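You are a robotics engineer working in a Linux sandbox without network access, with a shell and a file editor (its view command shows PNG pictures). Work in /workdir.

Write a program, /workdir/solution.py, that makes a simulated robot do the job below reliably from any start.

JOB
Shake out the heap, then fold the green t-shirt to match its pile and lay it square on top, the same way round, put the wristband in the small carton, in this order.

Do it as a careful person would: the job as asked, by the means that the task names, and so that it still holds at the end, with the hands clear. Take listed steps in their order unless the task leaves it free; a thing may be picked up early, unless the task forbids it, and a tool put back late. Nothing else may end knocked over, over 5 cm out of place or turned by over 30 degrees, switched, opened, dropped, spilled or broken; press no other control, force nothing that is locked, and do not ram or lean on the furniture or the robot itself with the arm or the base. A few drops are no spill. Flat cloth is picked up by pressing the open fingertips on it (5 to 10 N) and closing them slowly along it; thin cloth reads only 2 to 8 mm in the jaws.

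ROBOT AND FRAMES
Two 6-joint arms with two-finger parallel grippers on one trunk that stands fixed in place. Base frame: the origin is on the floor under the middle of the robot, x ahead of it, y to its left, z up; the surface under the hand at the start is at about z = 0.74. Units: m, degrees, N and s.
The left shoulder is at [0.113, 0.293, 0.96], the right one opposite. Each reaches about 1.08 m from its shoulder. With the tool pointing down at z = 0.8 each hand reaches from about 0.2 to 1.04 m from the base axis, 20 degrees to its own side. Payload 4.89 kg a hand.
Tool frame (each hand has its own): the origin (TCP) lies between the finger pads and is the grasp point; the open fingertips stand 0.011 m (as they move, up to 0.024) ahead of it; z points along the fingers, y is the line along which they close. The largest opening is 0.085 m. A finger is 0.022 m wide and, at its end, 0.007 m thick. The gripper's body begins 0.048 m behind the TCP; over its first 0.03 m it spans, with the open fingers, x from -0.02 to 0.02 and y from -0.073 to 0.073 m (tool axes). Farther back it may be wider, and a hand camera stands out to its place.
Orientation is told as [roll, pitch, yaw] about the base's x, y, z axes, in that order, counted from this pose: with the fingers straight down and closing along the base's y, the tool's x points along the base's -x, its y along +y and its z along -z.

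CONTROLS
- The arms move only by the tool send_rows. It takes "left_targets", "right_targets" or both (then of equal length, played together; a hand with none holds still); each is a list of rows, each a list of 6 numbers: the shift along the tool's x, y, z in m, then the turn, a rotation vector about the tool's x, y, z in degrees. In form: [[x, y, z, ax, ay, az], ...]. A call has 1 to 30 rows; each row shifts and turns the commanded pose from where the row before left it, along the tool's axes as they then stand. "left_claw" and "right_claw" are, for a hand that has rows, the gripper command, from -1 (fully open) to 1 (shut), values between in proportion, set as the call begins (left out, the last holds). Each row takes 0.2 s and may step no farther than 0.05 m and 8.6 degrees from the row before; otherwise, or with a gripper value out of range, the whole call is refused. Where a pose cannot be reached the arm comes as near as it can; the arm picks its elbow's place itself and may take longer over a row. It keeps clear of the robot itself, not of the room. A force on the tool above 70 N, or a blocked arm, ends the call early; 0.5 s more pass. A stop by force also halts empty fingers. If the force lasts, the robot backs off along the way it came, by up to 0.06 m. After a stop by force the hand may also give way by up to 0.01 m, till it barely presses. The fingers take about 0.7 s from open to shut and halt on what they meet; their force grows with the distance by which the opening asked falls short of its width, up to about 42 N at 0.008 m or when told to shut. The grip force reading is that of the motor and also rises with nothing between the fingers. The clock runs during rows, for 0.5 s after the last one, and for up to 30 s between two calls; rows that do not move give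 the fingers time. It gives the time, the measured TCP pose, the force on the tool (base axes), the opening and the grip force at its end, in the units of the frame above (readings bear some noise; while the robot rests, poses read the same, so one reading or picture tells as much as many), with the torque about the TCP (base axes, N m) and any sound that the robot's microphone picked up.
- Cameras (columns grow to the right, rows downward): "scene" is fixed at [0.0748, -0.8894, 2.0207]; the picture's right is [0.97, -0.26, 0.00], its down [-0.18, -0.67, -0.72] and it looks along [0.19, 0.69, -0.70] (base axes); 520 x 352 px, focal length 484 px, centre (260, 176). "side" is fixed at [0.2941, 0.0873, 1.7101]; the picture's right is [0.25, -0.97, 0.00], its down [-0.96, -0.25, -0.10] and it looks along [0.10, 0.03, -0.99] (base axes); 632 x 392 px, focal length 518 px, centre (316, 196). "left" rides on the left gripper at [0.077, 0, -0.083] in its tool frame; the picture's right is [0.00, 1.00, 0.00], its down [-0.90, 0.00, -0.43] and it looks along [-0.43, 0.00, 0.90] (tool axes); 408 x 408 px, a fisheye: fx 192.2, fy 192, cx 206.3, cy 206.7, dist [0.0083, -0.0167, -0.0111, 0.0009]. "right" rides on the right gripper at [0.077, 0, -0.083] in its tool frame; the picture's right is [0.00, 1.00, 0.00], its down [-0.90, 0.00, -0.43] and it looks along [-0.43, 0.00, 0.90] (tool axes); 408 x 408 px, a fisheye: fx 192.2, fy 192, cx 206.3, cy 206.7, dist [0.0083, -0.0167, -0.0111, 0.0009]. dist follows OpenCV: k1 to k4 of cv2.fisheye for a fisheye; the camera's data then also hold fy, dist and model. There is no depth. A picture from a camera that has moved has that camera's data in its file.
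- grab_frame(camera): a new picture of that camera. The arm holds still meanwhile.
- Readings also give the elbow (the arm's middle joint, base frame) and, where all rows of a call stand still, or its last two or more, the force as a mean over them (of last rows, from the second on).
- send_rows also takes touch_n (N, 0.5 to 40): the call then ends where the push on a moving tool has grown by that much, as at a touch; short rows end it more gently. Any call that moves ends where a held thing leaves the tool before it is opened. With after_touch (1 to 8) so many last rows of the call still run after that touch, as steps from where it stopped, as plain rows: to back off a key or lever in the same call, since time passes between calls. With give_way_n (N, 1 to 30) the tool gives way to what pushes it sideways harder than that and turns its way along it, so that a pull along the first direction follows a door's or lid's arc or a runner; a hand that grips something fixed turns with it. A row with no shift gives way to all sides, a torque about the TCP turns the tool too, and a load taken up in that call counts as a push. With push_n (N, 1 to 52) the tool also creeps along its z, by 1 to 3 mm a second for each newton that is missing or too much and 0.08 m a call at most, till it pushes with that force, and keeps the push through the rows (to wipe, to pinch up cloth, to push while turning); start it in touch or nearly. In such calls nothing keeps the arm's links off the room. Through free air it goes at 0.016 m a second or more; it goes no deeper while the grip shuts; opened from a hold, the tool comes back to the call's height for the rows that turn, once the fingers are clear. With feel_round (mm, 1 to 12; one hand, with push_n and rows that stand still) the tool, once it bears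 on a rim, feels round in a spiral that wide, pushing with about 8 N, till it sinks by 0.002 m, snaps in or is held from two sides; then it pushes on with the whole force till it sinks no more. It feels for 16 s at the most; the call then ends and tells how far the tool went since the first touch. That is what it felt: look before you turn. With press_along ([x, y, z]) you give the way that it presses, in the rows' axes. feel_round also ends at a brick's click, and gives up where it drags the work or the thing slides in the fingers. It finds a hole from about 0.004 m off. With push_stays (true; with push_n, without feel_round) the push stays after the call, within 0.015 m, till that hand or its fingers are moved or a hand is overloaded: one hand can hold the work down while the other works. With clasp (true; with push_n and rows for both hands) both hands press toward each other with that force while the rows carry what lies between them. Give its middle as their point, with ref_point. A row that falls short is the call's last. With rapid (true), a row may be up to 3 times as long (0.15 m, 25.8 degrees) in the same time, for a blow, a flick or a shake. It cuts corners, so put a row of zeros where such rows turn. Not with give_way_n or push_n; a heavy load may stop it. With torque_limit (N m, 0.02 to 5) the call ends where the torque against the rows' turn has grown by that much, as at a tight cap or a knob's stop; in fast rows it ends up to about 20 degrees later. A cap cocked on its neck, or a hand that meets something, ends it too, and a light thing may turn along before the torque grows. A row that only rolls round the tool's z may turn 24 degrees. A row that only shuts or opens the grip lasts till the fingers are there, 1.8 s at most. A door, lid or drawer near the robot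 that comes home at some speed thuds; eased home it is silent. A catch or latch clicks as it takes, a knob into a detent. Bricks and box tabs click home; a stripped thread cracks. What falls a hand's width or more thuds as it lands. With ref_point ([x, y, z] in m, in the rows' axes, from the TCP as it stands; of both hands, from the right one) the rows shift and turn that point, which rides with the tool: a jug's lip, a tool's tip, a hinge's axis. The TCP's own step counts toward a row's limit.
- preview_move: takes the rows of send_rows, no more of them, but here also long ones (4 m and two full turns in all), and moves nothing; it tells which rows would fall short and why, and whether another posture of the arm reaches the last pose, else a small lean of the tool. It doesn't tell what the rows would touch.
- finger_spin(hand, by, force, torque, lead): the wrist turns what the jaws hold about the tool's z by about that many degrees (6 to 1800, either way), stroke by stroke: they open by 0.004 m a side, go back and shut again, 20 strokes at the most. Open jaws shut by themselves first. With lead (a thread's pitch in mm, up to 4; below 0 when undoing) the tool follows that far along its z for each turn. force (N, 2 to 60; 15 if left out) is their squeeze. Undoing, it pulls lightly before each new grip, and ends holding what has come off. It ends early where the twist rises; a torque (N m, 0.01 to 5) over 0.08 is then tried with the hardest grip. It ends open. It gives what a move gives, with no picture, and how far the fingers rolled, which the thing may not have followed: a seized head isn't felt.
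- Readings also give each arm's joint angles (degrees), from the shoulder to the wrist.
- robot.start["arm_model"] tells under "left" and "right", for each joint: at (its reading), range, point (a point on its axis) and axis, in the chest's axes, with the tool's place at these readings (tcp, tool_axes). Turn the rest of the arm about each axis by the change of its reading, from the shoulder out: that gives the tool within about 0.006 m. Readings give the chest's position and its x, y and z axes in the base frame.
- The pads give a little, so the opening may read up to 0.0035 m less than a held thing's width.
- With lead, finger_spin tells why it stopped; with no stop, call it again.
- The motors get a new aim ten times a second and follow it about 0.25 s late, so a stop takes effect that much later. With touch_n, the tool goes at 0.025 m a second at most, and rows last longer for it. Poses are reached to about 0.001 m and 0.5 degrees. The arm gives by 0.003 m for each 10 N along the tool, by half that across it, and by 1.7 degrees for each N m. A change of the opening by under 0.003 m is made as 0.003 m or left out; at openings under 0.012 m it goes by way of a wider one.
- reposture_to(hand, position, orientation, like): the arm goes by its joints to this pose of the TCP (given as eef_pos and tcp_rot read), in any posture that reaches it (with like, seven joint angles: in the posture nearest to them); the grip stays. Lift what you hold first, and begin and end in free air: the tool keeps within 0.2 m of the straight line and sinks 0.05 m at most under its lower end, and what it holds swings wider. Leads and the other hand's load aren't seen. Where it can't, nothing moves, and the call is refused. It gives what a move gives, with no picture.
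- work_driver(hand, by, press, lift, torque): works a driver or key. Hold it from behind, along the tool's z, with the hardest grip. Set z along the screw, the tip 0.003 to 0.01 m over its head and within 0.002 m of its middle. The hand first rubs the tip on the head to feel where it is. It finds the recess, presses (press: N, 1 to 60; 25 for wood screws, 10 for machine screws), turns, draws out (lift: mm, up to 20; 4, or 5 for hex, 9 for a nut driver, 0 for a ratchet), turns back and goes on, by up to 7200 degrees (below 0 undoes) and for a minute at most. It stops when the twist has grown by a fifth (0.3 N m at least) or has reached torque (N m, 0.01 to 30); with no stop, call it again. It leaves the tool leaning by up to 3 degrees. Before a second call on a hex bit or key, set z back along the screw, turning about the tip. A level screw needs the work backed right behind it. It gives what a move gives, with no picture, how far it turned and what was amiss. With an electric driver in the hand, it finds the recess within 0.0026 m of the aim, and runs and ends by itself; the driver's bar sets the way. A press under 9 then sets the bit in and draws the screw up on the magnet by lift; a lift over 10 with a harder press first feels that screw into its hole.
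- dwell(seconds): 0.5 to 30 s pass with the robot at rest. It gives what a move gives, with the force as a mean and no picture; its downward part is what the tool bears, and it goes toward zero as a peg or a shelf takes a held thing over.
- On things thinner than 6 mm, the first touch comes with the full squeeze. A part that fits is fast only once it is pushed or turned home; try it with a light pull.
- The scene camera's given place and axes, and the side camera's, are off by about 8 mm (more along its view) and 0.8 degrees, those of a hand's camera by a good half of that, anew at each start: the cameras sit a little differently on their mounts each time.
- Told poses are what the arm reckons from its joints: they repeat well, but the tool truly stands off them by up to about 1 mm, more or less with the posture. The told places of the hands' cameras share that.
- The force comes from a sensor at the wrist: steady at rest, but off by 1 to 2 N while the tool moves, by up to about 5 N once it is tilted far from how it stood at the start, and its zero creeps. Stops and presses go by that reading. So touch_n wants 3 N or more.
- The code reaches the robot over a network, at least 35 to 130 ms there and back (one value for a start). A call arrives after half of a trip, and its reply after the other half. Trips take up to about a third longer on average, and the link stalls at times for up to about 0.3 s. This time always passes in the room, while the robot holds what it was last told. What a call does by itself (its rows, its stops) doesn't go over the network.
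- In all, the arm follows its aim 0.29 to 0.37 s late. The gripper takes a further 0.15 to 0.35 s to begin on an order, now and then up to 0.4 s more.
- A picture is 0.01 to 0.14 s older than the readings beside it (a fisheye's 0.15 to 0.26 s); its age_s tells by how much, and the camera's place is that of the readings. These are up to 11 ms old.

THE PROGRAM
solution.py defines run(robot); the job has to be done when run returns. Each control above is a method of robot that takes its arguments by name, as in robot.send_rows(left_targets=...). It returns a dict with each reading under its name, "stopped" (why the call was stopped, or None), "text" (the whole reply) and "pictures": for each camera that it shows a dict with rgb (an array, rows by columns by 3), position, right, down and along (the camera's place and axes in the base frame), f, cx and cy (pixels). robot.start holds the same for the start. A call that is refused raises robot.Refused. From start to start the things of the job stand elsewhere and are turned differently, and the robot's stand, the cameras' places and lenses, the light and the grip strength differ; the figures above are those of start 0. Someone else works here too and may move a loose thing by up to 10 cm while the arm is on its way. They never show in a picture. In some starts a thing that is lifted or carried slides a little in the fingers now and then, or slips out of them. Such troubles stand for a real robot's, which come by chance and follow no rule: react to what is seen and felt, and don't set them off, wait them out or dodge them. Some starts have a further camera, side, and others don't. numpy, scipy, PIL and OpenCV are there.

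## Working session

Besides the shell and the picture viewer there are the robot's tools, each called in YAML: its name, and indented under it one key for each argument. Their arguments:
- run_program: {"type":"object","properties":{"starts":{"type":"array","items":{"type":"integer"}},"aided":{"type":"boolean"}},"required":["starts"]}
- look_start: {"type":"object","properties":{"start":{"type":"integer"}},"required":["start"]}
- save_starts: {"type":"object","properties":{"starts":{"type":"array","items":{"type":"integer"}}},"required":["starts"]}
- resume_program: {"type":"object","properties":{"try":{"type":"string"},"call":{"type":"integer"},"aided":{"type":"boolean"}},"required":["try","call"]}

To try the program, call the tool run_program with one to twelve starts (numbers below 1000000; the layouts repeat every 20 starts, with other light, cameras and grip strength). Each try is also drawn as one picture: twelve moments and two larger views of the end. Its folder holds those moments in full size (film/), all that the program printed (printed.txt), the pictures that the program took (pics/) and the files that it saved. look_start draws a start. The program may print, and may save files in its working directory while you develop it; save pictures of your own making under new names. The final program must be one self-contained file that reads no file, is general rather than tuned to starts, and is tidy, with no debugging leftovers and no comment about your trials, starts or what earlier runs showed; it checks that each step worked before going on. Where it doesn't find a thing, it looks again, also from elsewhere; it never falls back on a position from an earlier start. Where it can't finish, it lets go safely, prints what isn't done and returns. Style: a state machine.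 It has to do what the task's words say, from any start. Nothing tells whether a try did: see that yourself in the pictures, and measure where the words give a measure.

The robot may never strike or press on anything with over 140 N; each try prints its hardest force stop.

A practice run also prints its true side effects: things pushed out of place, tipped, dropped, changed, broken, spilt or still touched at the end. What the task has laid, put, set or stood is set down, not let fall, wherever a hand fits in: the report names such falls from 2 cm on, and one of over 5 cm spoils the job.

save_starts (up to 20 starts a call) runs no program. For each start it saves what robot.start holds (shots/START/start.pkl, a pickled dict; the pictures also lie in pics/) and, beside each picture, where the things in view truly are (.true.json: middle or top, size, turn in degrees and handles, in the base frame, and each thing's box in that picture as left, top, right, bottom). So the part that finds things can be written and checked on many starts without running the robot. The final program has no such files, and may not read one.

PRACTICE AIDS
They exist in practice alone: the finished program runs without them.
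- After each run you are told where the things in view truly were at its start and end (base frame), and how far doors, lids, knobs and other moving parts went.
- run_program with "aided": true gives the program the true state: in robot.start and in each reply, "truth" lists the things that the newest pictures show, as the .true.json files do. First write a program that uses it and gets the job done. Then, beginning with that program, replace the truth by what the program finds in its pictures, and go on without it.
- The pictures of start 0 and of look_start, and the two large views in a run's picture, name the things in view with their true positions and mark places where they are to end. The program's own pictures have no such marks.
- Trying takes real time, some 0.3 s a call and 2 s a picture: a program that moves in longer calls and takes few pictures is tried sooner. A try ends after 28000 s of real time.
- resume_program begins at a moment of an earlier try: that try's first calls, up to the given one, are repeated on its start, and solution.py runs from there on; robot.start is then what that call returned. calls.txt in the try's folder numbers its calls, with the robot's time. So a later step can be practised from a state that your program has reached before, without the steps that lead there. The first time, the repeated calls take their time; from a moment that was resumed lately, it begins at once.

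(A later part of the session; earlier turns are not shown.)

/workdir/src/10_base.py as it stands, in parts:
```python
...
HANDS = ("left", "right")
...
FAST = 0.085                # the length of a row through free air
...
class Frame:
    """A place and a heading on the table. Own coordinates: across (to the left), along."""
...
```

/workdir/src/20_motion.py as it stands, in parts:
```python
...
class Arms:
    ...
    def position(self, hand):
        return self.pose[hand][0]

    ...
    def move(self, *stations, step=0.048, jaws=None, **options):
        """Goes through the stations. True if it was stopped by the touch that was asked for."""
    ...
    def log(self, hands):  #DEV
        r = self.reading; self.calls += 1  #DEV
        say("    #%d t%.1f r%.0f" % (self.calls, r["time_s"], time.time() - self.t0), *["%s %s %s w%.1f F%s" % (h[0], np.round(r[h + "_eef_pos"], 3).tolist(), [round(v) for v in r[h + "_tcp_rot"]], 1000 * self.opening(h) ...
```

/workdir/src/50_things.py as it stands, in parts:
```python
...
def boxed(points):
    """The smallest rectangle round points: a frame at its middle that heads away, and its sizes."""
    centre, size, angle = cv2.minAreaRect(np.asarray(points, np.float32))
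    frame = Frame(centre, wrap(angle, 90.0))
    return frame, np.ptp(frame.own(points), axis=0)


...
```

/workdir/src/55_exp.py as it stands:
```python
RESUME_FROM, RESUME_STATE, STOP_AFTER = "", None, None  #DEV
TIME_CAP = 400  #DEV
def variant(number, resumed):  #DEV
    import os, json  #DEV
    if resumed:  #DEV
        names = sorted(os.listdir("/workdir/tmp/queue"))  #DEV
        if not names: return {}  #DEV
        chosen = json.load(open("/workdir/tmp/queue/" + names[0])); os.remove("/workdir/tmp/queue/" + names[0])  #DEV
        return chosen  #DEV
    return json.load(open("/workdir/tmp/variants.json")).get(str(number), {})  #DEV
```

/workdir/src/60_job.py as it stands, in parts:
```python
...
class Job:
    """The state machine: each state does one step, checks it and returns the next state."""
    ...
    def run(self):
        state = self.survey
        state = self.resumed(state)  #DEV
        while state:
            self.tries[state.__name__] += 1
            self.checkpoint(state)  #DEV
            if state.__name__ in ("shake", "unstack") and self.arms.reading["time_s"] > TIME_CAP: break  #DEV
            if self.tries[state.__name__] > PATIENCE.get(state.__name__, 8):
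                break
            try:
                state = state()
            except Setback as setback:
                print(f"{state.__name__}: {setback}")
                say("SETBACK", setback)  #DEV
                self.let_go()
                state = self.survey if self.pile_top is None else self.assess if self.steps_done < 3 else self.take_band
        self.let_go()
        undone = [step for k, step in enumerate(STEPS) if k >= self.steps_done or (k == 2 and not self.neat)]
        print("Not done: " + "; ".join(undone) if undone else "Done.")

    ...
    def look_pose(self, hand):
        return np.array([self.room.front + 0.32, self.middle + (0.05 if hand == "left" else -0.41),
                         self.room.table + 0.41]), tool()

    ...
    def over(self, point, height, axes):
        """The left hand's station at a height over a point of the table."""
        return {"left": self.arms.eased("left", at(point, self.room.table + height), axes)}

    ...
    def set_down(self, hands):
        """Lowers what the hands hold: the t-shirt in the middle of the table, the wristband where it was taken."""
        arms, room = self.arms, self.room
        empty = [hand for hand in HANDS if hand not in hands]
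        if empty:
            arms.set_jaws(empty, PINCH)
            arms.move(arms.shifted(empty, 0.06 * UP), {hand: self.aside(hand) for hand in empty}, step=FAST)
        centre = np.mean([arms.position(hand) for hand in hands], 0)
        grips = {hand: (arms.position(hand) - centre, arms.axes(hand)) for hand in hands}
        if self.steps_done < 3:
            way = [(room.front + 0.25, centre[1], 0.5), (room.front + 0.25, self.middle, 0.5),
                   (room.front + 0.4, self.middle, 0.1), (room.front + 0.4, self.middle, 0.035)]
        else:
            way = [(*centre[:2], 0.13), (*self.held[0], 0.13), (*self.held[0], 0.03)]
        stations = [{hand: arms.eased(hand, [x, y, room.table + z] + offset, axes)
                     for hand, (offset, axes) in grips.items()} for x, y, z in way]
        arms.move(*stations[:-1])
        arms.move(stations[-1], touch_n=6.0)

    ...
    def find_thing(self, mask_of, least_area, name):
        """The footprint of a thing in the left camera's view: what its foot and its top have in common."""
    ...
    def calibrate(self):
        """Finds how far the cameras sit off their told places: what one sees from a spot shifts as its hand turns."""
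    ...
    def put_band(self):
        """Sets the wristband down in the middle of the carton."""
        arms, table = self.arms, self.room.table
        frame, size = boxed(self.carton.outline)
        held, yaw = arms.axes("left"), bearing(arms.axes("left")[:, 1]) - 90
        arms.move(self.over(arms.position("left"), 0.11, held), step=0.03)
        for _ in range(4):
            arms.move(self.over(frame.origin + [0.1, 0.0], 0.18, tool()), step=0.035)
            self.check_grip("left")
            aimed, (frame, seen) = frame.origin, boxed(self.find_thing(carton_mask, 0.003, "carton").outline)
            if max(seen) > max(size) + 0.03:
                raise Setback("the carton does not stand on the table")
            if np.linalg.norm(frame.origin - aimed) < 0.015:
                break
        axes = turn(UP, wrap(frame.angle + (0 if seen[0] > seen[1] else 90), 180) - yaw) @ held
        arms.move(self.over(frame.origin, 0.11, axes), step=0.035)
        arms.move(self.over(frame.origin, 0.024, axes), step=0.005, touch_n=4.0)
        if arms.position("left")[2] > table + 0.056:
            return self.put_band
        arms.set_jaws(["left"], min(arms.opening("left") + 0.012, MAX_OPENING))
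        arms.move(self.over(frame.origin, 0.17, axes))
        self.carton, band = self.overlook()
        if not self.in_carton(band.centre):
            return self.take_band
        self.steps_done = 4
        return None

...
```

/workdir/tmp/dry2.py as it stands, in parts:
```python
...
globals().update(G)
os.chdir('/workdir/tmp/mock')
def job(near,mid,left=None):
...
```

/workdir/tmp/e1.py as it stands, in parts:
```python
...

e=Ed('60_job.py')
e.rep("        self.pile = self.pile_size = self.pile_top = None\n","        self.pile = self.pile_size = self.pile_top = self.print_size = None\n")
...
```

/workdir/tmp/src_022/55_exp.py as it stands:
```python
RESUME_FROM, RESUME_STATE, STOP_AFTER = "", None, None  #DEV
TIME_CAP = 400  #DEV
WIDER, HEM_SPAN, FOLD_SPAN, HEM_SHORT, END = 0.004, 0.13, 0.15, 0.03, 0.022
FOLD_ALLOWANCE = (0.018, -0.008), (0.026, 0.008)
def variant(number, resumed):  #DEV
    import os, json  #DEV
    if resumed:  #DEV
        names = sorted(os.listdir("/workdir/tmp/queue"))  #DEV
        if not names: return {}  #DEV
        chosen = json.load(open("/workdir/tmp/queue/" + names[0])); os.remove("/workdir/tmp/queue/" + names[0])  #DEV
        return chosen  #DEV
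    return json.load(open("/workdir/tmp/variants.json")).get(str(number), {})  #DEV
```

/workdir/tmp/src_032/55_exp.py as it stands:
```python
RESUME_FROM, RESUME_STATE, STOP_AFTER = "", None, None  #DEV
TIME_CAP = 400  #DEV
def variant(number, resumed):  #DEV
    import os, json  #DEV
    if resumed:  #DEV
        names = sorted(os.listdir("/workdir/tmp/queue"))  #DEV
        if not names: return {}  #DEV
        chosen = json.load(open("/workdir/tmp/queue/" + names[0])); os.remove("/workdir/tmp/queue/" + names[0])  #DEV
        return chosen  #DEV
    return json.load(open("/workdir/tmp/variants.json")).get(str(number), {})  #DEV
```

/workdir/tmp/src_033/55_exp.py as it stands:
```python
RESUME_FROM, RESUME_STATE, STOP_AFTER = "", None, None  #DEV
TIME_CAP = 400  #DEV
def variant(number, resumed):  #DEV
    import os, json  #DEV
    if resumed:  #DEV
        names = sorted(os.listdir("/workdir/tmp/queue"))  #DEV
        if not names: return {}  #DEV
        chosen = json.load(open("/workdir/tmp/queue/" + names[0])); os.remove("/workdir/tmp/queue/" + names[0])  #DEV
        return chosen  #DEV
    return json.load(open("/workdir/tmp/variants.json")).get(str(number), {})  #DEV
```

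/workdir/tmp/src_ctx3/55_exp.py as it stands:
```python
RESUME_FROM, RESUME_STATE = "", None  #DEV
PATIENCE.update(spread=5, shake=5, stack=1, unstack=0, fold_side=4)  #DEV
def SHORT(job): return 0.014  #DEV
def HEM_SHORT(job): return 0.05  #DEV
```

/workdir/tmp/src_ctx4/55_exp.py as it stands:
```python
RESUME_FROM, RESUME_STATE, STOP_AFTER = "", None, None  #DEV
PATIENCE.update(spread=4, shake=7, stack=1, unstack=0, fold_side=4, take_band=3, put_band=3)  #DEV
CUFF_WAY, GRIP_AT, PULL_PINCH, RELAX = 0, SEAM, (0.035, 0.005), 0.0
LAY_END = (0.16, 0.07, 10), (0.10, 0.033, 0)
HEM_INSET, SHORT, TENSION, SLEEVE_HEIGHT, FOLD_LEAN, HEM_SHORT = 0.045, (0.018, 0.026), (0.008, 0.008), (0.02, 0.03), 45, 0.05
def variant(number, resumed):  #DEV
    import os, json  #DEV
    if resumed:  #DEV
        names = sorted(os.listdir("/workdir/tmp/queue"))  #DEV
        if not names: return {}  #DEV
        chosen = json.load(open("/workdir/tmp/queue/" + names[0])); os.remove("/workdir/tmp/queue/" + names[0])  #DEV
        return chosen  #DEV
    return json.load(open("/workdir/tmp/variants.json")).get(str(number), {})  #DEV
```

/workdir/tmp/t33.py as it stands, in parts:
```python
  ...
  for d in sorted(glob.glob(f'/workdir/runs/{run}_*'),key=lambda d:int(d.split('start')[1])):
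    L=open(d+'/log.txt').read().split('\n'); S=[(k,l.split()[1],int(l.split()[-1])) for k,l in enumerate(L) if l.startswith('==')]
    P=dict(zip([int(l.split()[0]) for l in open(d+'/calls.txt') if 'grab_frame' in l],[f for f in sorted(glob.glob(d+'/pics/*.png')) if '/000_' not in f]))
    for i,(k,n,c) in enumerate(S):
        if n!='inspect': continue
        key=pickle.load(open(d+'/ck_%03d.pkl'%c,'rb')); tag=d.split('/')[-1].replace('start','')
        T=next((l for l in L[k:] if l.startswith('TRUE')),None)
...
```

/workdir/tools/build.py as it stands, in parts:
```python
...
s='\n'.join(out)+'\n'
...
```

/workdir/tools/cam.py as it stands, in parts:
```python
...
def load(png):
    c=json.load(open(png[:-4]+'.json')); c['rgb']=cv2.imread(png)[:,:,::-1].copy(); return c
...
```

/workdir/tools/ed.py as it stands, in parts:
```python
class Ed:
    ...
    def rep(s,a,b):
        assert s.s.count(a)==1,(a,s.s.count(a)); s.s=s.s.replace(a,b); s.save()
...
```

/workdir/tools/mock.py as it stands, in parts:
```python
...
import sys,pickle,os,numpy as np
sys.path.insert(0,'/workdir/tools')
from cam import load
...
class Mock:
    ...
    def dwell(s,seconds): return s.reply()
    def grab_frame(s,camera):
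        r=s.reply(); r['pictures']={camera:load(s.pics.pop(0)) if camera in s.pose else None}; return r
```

```bash
cd /workdir && python - <<'EOF'
import sys; sys.path.insert(0,'/workdir/tools')
from ed import Ed
e=Ed('60_job.py')
e.rep('self.over(arms.position("left"), 0.11, held)','self.over(arms.position("left"), 0.125, held)')
e.rep('self.over(frame.origin, 0.11, axes)','self.over(frame.origin, 0.12, axes)')
e.rep('> table + 0.056:','> table + 0.063:')
EOF
python tools/build.py; python tmp/dry2.py 2>&1 | tail -20; python tmp/t14.py 2>&1 | tail -12; cat > tmp/t34.py <<'EOF'
# replay find_thing with the footprint on saved pictures, and dry-run calibrate
import sys,os,glob,pickle,re; sys.path.insert(0,'/workdir/tools')
from mock import *
globals().update(G)
os.chdir('/workdir/tmp/mock')
for d in sorted(glob.glob('/workdir/runs/033_*')):
    L=open(d+'/log.txt').read().split('\n'); S=[(k,l.split()[1],int(l.split()[-1])) for k,l in enumerate(L) if l.startswith('==')]
    P=dict(zip([int(l.split()[0]) for l in open(d+'/calls.txt') if 'grab_frame' in l],[f for f in sorted(glob.glob(d+'/pics/*.png')) if '/000_' not in f]))
    ks=[s for s in S if s[1]=='take_band']
    key=pickle.load(open(d+'/ck_%03d.pkl'%S[1][2],'rb'))
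    m=Mock(10,[]); J=Job(m); vars(J.room).update(key[3]); vars(J).update({k: Frame(*v[1:]) if isinstance(v, tuple) and isinstance(v[0], str) else v for k, v in key[4].items()}); J.draw=lambda *a,**k:None; J.arms.truth=None
    J.arms.move({h:J.look_pose(h) for h in HANDS},step=FAST); m.gaps=[]
    class P0: centre=np.array([J.room.near+0.24,J.middle+0.02])
    J.find_shirt=lambda: P0; J.cloth_near=lambda *a: P0; J.calibrate(); print(d[-3:],'calib gap',min(g[0] for g in m.gaps).round(3),end=' ')
    if not ks: continue
    fs=[P[c] for c in sorted(P) if c>ks[0][2]]; T=[l for l in L[ks[0][0]:] if l.startswith(('carton','wristband'))]
    for f,t in zip(fs,T):
        J.arms.picture=lambda h: load(f); name=t.split()[0]; tr=eval(t[t.index('[',t.index(']',t.index(']')+1)):])[-1]
        try:
            p=J.find_thing(carton_mask if name=='carton' else band_mask,0.0008,name); print(name[0],(1000*(p.centre-tr[:2])).round().astype(int),(1000*boxed(p.outline)[1]).round().astype(int),end=' ')
        except Setback as e: print(e,end=' ')
    print()
EOF
python tmp/t34.py
```

```text
1337 lines
(0.314, 0.281) (0.472, 0.359) ok [2. 4. 0.]
(0.317, 0.339) (0.454, 0.364) ok [2. 5. 0.]
(0.22, 0.29) (0.432, 0.293) ok [13. 15.  2.]
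(0.26, 0.4) (0.37, 0.36) ok [ 2. 20.  0.]
(0.38, 0.408) (0.533, 0.443) ok [0. 0. 0.]
(0.32, 0.43) (0.5, 0.45) ok [-0. 10. -0.]
(0.36, 0.24) (0.38, 0.34) ok [ 0.  0. 80.]
(0.44, 0.32) (0.65, 0.33) ok [ 0.  0. -0.]
(0.3, 0.2) (0.335, 0.3) ok [ 0.  0. 45.]
[np.float64(0.04)] (40, 3, [0.56, 0.01, 1.15]) 0.18 -0.04 (0.35, -0.429) 3 0 ok ["hands ('left', 'right') 45", "hands ('right', 'left') 45", 'lean 30']
[np.float64(0.04)] (40, 3, [0.56, 0.01, 1.15]) 0.18 -0.04 (0.363, -0.447) 7 0 ok ["hands ('left', 'right') 45", "hands ('right', 'left') 45", 'lean 25']
[np.float64(0.04)] (40, 3, [0.56, 0.01, 1.15]) 0.23 -0.045 (0.41, -0.46) 7 0 ok ["hands ('left', 'right') 45", "hands ('right', 'left') 45", 'lean 10']
[np.float64(0.04)] (40, 3, [0.56, 0.01, 1.15]) 0.18 -0.04 (0.365, -0.44) -5 0 ok ["hands ('left', 'right') 45", "hands ('right', 'left') 45", 'lean 20']
[np.float64(0.04)] (40, 3, [0.56, 0.01, 1.15]) 0.18 -0.04 (0.365, -0.44) 10 0 ok ["hands ('left', 'right') 45", "hands ('right', 'left') 45", 'lean 25']
[np.float64(0.04)] (40, 3, [0.56, 0.04, 1.15]) 0.23 -0.01 (0.44, -0.42) 26 0 ok ["hands ('left', 'right') 45", "hands ('right', 'left') 45", 'lean 5']
[np.float64(0.04)] (40, 3, [0.56, 0.01, 1.15]) 0.23 -0.04 (0.445, -0.455) -8 0 ok ["hands ('left', 'right') 45", "hands ('right', 'left') 45", 'lean 5']
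[np.float64(0.04)] (35, 7, [0.36, 0.02, 0.78]) 0.285 -0.04 (0.475, -0.46) 0 0 ok ["hands ('left', 'right') 45", "hands ('right', 'left') 45", 'lean 5']
[np.float64(0.04)] (34, 7, [0.36, 0.12, 0.78]) 0.285 0.055 (0.475, -0.35) 0 0 ok ["hands ('left', 'right') 45", "hands ('right', 'left') 45", 'lean 5']
[np.float64(0.029)] (11, 3, [0.44, 0.01, 0.83]) 0.285 0.055 (0.475, -0.35) 0 5 ok ["hands ('left', 'right') 45", "hands ('right', 'left') 45", 'lean 5']
[np.float64(0.023)] (23, 3, [0.74, -0.1, 0.82]) 0.285 -0.04 (0.475, -0.46) 0 -5 ok ["hands ('left', 'right') 45", "hands ('right', 'left') 45", 'lean 5']
120 calib gap 0.194 c [-2  4] [112  92] w [0 5] [47 48] w [-1  3] [42 45] c [2 3] [110  92] c [-2  2] [112  92] w [-1  5] [56 53] 
122 calib gap 0.183 c [ 9 -2] [112  91] w [13 -2] [49 44] w [ 5 -1] [46 44] c [331 -18] [120 123] c [ 9 -3] [110  90] w [11 -2] [54 54] 
123 calib gap 0.156 c [ 0 -1] [113  93] w [ 2 -2] [44 46] w [-2  0] [44 45] c [332   4] [143 135] c [ 0 -1] [112  90] w [ 1 -1] [55 56] 
125 calib gap 0.17 c [ 2 -9] [116  94] w [ 1 -9] [48 48] w [ 3 -9] [47 47] c [363 -48] [166 148] c [  2 -10] [115  94] w [ 4 -8] [57 53] 
127 calib gap 0.179 c [ 1 -2] [116  94] w [ 2 -2] [46 45] w [ 0 -2] [44 46] c [348  -1] [129 141] c [ 4 -2] [113  97] w [-1 -3] [46 49] w [ 0 -1] [48 44] c [339  -5] [144 117] c [ 2 -3] [112  92] w [0 0] [52 54] 
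129 calib gap 0.177 c [1 1] [122  98] w [-2  3] [49 49] w [9 1] [53 54] w [7 1] [54 53] c [-1  3] [119  98] w [-4  4] [45 46] w [9 1] [52 54] w [6 3] [54 54] c [382   4] [182 174] c [-1  3] [118  97] w [-5  5] [52 54] 
132 calib gap 0.178 c [-2  4] [119  96] w [-6  3] [46 48] w [2 2] [52 48] w [1 2] [51 50] c [-6  5] [116 106] w [-7  6] [46 46] w [4 2] [56 52] w [ 2 -2] [53 53] w [ 2 -2] [51 54] c [180 -10] [216 413] 
133 calib gap 0.183 c [-5 -3] [118  96] w [-9 -4] [50 46] w [ 1 -2] [52 50] w [ 0 -2] [52 49] c [373  29] [100 149] c [-4 -3] [118  94] w [-4 -2] [59 56] 
135 calib gap 0.178 c [ 0 -2] [116  94] w [-1  0] [47 47] w [-2 -2] [47 44] c [351 -16] [175 109] c [-1 -1] [114  92] w [ 1 -1] [54 56] 
137 calib gap 0.145 138 calib gap 0.16 c [-2 -3] [118  97] w [-5 -4] [48 48] w [ 3 -1] [51 52] w [ 1 -1] [52 50] c [-4 -3] [117  98] w [-8 -4] [50 40] w [ 4 -1] [53 50] w [ 2 -1] [56 50] c [380   3] [205 221] c [-3 -3] [116  98] w [-9  0] [56 50] 
139 calib gap 0.168 c [-2 -5] [116  95] w [-3 -5] [45 46] w [-2 -3] [47 48] c [364 -14] [182 139] c [-3 -6] [115  95] w [-3 -5] [58 56] 
```

```bash
cd /workdir && sed -i 's/TIME_CAP = 400/TIME_CAP = 550/' src/55_exp.py && python tools/build.py && cp -r src tmp/src_034
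```

```text
1337 lines
```

run_program:
  starts: [140,141,144,146,148,150,151,152,153,154,156,157]
  aided: true

```text
start 140: the program ran to its end; ended at 238 s after 136 calls; force stops 0; side effects: none; picture: runs/034_start140/film.png
truly, at the start (base frame, m): green t-shirt middle [0.455, -0.018, 0.777], its own corners (two of the hem, then the upper outer ends) [[0.443, 0.05, 0.742], [0.473, 0.006, 0.742], [0.465, -0.129, 0.741], [0.392, -0.004, 0.745]], the middle of its top edge [0.448, -0.052, 0.797], 16% lying open; wristband middle [0.353, 0.311, 0.765], turned -89.0 degrees; band carton top [0.466, 0.366, 0.744], turned -90.0 degrees; small carton middle [0.466, 0.366, 0.765], turned -90.0 degrees
truly, at the end (base frame, m): green t-shirt middle [0.428, -0.455, 0.798], its own corners (two of the hem, then the upper outer ends) [[0.526, -0.395, 0.788], [0.497, -0.51, 0.788], [0.472, -0.421, 0.792], [0.49, -0.492, 0.807]], the middle of its top edge [0.555, -0.496, 0.783], 29% lying open; wristband middle [0.465, 0.366, 0.769], turned -89.0 degrees; band carton top [0.466, 0.366, 0.744], turned -90.0 degrees; folded green t-shirt middle [0.446, -0.455, 0.771], turned -98.0 degrees; folded green t-shirt middle [0.455, -0.459, 0.75], turned -101.0 degrees
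Done.

start 141: the program ran to its end; ended at 199 s after 119 calls; force stops 0; side effects: none; picture: runs/034_start141/film.png
truly, at the start (base frame, m): green t-shirt middle [0.455, -0.018, 0.777], its own corners (two of the hem, then the upper outer ends) [[0.443, 0.05, 0.742], [0.473, 0.005, 0.742], [0.465, -0.129, 0.741], [0.392, -0.004, 0.745]], the middle of its top edge [0.448, -0.052, 0.797], 16% lying open; wristband middle [0.364, 0.278, 0.765], turned -113.0 degrees; band carton top [0.516, 0.341, 0.744], turned -110.0 degrees; small carton middle [0.516, 0.341, 0.765], turned -110.0 degrees
truly, at the end (base frame, m): green t-shirt middle [0.41, -0.44, 0.796], its own corners (two of the hem, then the upper outer ends) [[0.491, -0.37, 0.799], [0.507, -0.454, 0.784], [0.467, -0.418, 0.792], [0.448, -0.415, 0.793]], the middle of its top edge [0.536, -0.406, 0.783], 29% lying open; wristband middle [0.516, 0.343, 0.769], turned -131.0 degrees; band carton top [0.516, 0.341, 0.744], turned -110.0 degrees; folded green t-shirt middle [0.425, -0.43, 0.771], turned -75.0 degrees; folded green t-shirt middle [0.435, -0.417, 0.75], turned -78.0 degrees
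Done.

start 144: the program ran to its end; ended at 238 s after 138 calls; force stops 0; side effects: none; picture: runs/034_start144/film.png
truly, at the start (base frame, m): green t-shirt middle [0.455, -0.018, 0.777], its own corners (two of the hem, then the upper outer ends) [[0.443, 0.05, 0.742], [0.473, 0.005, 0.742], [0.465, -0.129, 0.741], [0.392, -0.004, 0.745]], the middle of its top edge [0.448, -0.052, 0.797], 16% lying open; wristband middle [0.363, 0.336, 0.765], turned -88.0 degrees; band carton top [0.49, 0.327, 0.744], turned -83.0 degrees; small carton middle [0.49, 0.327, 0.765], turned -83.0 degrees
truly, at the end (base frame, m): green t-shirt middle [0.389, -0.449, 0.796], its own corners (two of the hem, then the upper outer ends) [[0.464, -0.389, 0.785], [0.484, -0.485, 0.783], [0.434, -0.419, 0.797], [0.441, -0.476, 0.811]], the middle of its top edge [0.527, -0.459, 0.777], 29% lying open; wristband middle [0.491, 0.331, 0.769], turned -80.0 degrees; band carton top [0.49, 0.327, 0.744], turned -83.0 degrees; folded green t-shirt middle [0.402, -0.443, 0.771], turned -90.0 degrees; folded green t-shirt middle [0.411, -0.441, 0.75], turned -93.0 degrees
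Done.

start 146: the program ran to its end; ended at 374 s after 206 calls; force stops 0; side effects: none; picture: runs/034_start146/film.png
truly, at the start (base frame, m): green t-shirt middle [0.456, -0.04, 0.775], its own corners (two of the hem, then the upper outer ends) [[0.537, -0.045, 0.742], [0.461, -0.063, 0.741], [0.439, 0.058, 0.741], [0.517, -0.113, 0.743]], the middle of its top edge [0.365, 0.013, 0.741], 17% lying open; wristband middle [0.317, 0.339, 0.765], turned -106.0 degrees; band carton top [0.454, 0.364, 0.744], turned -90.0 degrees; small carton middle [0.454, 0.364, 0.765], turned -90.0 degrees
truly, at the end (base frame, m): green t-shirt middle [0.389, -0.459, 0.797], its own corners (two of the hem, then the upper outer ends) [[0.472, -0.42, 0.789], [0.48, -0.517, 0.802], [0.437, -0.439, 0.792], [0.411, -0.462, 0.795]], the middle of its top edge [0.516, -0.458, 0.783], 27% lying open; wristband middle [0.455, 0.363, 0.769], turned -108.0 degrees; band carton top [0.454, 0.364, 0.744], turned -91.0 degrees; folded green t-shirt middle [0.409, -0.452, 0.771], turned -83.0 degrees; folded green t-shirt middle [0.421, -0.443, 0.75], turned -86.0 degrees
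Done.

start 148: the program ran to its end; ended at 244 s after 138 calls; force stops 0; side effects: none; picture: runs/034_start148/film.png
truly, at the start (base frame, m): green t-shirt middle [0.455, -0.018, 0.777], its own corners (two of the hem, then the upper outer ends) [[0.443, 0.05, 0.742], [0.473, 0.005, 0.742], [0.465, -0.129, 0.741], [0.392, -0.004, 0.745]], the middle of its top edge [0.448, -0.052, 0.797], 16% lying open; wristband middle [0.342, 0.277, 0.765], turned -105.0 degrees; band carton top [0.484, 0.363, 0.744], turned -71.0 degrees; small carton middle [0.484, 0.363, 0.765], turned -71.0 degrees
truly, at the end (base frame, m): green t-shirt middle [0.394, -0.463, 0.796], its own corners (two of the hem, then the upper outer ends) [[0.476, -0.407, 0.792], [0.46, -0.542, 0.791], [0.439, -0.459, 0.788], [0.437, -0.485, 0.798]], the middle of its top edge [0.529, -0.488, 0.782], 30% lying open; wristband middle [0.483, 0.361, 0.769], turned -88.0 degrees; band carton top [0.483, 0.363, 0.744], turned -71.0 degrees; folded green t-shirt middle [0.404, -0.455, 0.771], turned -93.0 degrees; folded green t-shirt middle [0.414, -0.454, 0.75], turned -96.0 degrees
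Done.

start 150: the program ran to its end; ended at 243 s after 138 calls; force stops 0; side effects: none; picture: runs/034_start150/film.png
truly, at the start (base frame, m): green t-shirt middle [0.474, -0.02, 0.775], its own corners (two of the hem, then the upper outer ends) [[0.393, -0.015, 0.742], [0.469, 0.003, 0.741], [0.491, -0.118, 0.741], [0.413, 0.053, 0.743]], the middle of its top edge [0.565, -0.073, 0.741], 17% lying open; wristband middle [0.32, 0.301, 0.765], turned -91.0 degrees; band carton top [0.501, 0.356, 0.744], turned -61.0 degrees; small carton middle [0.501, 0.356, 0.765], turned -61.0 degrees
truly, at the end (base frame, m): green t-shirt middle [0.395, -0.465, 0.797], its own corners (two of the hem, then the upper outer ends) [[0.469, -0.398, 0.793], [0.465, -0.492, 0.795], [0.461, -0.459, 0.792], [0.436, -0.428, 0.799]], the middle of its top edge [0.53, -0.455, 0.783], 29% lying open; wristband middle [0.503, 0.355, 0.769], turned -63.0 degrees; band carton top [0.501, 0.356, 0.744], turned -61.0 degrees; folded green t-shirt middle [0.411, -0.461, 0.771], turned -83.0 degrees; folded green t-shirt middle [0.423, -0.452, 0.75], turned -86.0 degrees
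Done.

start 151: the program ran to its end; ended at 414 s after 227 calls; force stops 0; side effects: none; picture: runs/034_start151/film.png
truly, at the start (base frame, m): green t-shirt middle [0.456, -0.04, 0.775], its own corners (two of the hem, then the upper outer ends) [[0.537, -0.044, 0.742], [0.461, -0.063, 0.741], [0.439, 0.058, 0.741], [0.517, -0.113, 0.743]], the middle of its top edge [0.365, 0.013, 0.741], 17% lying open; wristband middle [0.339, 0.308, 0.765], turned -69.0 degrees; band carton top [0.514, 0.293, 0.744], turned -86.0 degrees; small carton middle [0.514, 0.293, 0.765], turned -86.0 degrees
truly, at the end (base frame, m): green t-shirt middle [0.392, -0.459, 0.795], its own corners (two of the hem, then the upper outer ends) [[0.473, -0.404, 0.789], [0.458, -0.508, 0.784], [0.444, -0.503, 0.793], [0.452, -0.508, 0.804]], the middle of its top edge [0.533, -0.456, 0.78], 29% lying open; wristband middle [0.514, 0.295, 0.769], turned -69.0 degrees; band carton top [0.515, 0.293, 0.744], turned -86.0 degrees; folded green t-shirt middle [0.404, -0.451, 0.771], turned -91.0 degrees; folded green t-shirt middle [0.413, -0.449, 0.75], turned -94.0 degrees
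take_band: a finger came down on something
Done.

start 152: the program ran to its end; ended at 540 s after 277 calls; force stops 0; side effects: none; picture: runs/034_start152/film.png
truly, at the start (base frame, m): green t-shirt middle [0.475, -0.042, 0.777], its own corners (two of the hem, then the upper outer ends) [[0.487, -0.11, 0.742], [0.457, -0.065, 0.742], [0.465, 0.069, 0.741], [0.538, -0.056, 0.745]], the middle of its top edge [0.482, -0.008, 0.797], 16% lying open; wristband middle [0.349, 0.336, 0.765], turned -121.0 degrees; band carton top [0.512, 0.328, 0.744], turned -77.0 degrees; small carton middle [0.512, 0.328, 0.765], turned -77.0 degrees
truly, at the end (base frame, m): green t-shirt middle [0.395, -0.443, 0.796], its own corners (two of the hem, then the upper outer ends) [[0.469, -0.405, 0.791], [0.475, -0.482, 0.788], [0.428, -0.426, 0.792], [0.459, -0.448, 0.807]], the middle of its top edge [0.53, -0.46, 0.783], 30% lying open; wristband middle [0.513, 0.328, 0.769], turned -108.0 degrees; band carton top [0.512, 0.328, 0.744], turned -77.0 degrees; folded green t-shirt middle [0.414, -0.441, 0.771], turned -88.0 degrees; folded green t-shirt middle [0.423, -0.435, 0.75], turned -90.0 degrees
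Done.

start 153: the program ran to its end; ended at 209 s after 122 calls; force stops 0; side effects: none; picture: runs/034_start153/film.png
truly, at the start (base frame, m): green t-shirt middle [0.505, 0.082, 0.777], its own corners (two of the hem, then the upper outer ends) [[0.493, 0.15, 0.742], [0.523, 0.105, 0.742], [0.515, -0.029, 0.741], [0.442, 0.096, 0.745]], the middle of its top edge [0.498, 0.048, 0.797], 16% lying open; wristband middle [0.38, 0.408, 0.765], turned -78.0 degrees; band carton top [0.533, 0.443, 0.744], turned -75.0 degrees; small carton middle [0.533, 0.443, 0.765], turned -75.0 degrees
truly, at the end (base frame, m): green t-shirt middle [0.429, -0.34, 0.797], its own corners (two of the hem, then the upper outer ends) [[0.506, -0.306, 0.786], [0.505, -0.392, 0.795], [0.482, -0.325, 0.791], [0.482, -0.34, 0.806]], the middle of its top edge [0.562, -0.354, 0.783], 29% lying open; wristband middle [0.534, 0.442, 0.769], turned -62.0 degrees; band carton top [0.533, 0.443, 0.744], turned -75.0 degrees; folded green t-shirt middle [0.447, -0.336, 0.771], turned -94.0 degrees; folded green t-shirt middle [0.456, -0.336, 0.75], turned -96.0 degrees
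Done.

start 154: the program ran to its end; ended at 340 s after 192 calls; force stops 0; side effects: none; picture: runs/034_start154/film.png
truly, at the start (base frame, m): green t-shirt middle [0.475, -0.042, 0.777], its own corners (two of the hem, then the upper outer ends) [[0.487, -0.11, 0.742], [0.457, -0.065, 0.742], [0.465, 0.069, 0.741], [0.538, -0.056, 0.745]], the middle of its top edge [0.482, -0.008, 0.797], 16% lying open; wristband middle [0.321, 0.315, 0.765], turned -97.0 degrees; band carton top [0.482, 0.329, 0.744], turned -65.0 degrees; small carton middle [0.482, 0.329, 0.765], turned -65.0 degrees
truly, at the end (base frame, m): green t-shirt middle [0.424, -0.426, 0.796], its own corners (two of the hem, then the upper outer ends) [[0.504, -0.39, 0.79], [0.508, -0.496, 0.792], [0.46, -0.424, 0.793], [0.485, -0.407, 0.789]], the middle of its top edge [0.552, -0.458, 0.785], 29% lying open; wristband middle [0.483, 0.328, 0.769], turned -73.0 degrees; band carton top [0.482, 0.329, 0.744], turned -65.0 degrees; folded green t-shirt middle [0.439, -0.42, 0.771], turned -97.0 degrees; folded green t-shirt middle [0.449, -0.424, 0.75], turned -100.0 degrees
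Done.

start 156: the program ran to its end; ended at 257 s after 150 calls; force stops 0; side effects: none; picture: runs/034_start156/film.png
truly, at the start (base frame, m): green t-shirt middle [0.474, -0.02, 0.775], its own corners (two of the hem, then the upper outer ends) [[0.393, -0.015, 0.742], [0.469, 0.003, 0.741], [0.491, -0.118, 0.741], [0.413, 0.053, 0.743]], the middle of its top edge [0.565, -0.073, 0.741], 17% lying open; wristband middle [0.319, 0.338, 0.765], turned -73.0 degrees; band carton top [0.495, 0.312, 0.744], turned -104.0 degrees; small carton middle [0.495, 0.312, 0.765], turned -104.0 degrees
truly, at the end (base frame, m): green t-shirt middle [0.406, -0.44, 0.795], its own corners (two of the hem, then the upper outer ends) [[0.488, -0.362, 0.787], [0.498, -0.442, 0.794], [0.445, -0.414, 0.799], [0.44, -0.46, 0.807]], the middle of its top edge [0.531, -0.401, 0.783], 29% lying open; wristband middle [0.495, 0.315, 0.769], turned -86.0 degrees; band carton top [0.495, 0.312, 0.744], turned -104.0 degrees; folded green t-shirt middle [0.418, -0.432, 0.771], turned -74.0 degrees; folded green t-shirt middle [0.427, -0.419, 0.75], turned -76.0 degrees
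Done.

start 157: the program ran to its end; ended at 450 s after 236 calls; force stops 0; side effects: none; picture: runs/034_start157/film.png
truly, at the start (base frame, m): green t-shirt middle [0.406, -0.04, 0.775], its own corners (two of the hem, then the upper outer ends) [[0.487, -0.045, 0.742], [0.411, -0.063, 0.741], [0.389, 0.058, 0.741], [0.467, -0.113, 0.743]], the middle of its top edge [0.315, 0.013, 0.741], 17% lying open; wristband middle [0.319, 0.274, 0.765], turned -84.0 degrees; band carton top [0.432, 0.293, 0.744], turned -81.0 degrees; small carton middle [0.432, 0.293, 0.765], turned -81.0 degrees
truly, at the end (base frame, m): green t-shirt middle [0.347, -0.435, 0.797], its own corners (two of the hem, then the upper outer ends) [[0.446, -0.369, 0.787], [0.44, -0.475, 0.791], [0.398, -0.498, 0.799], [0.36, -0.435, 0.803]], the middle of its top edge [0.477, -0.424, 0.773], 30% lying open; wristband middle [0.432, 0.294, 0.769], turned -76.0 degrees; band carton top [0.432, 0.293, 0.744], turned -81.0 degrees; folded green t-shirt middle [0.35, -0.429, 0.771], turned -87.0 degrees; folded green t-shirt middle [0.361, -0.423, 0.75], turned -89.0 degrees
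shake: the right arm would meet the room at [0.7  0.07 1.04]
Done.
```

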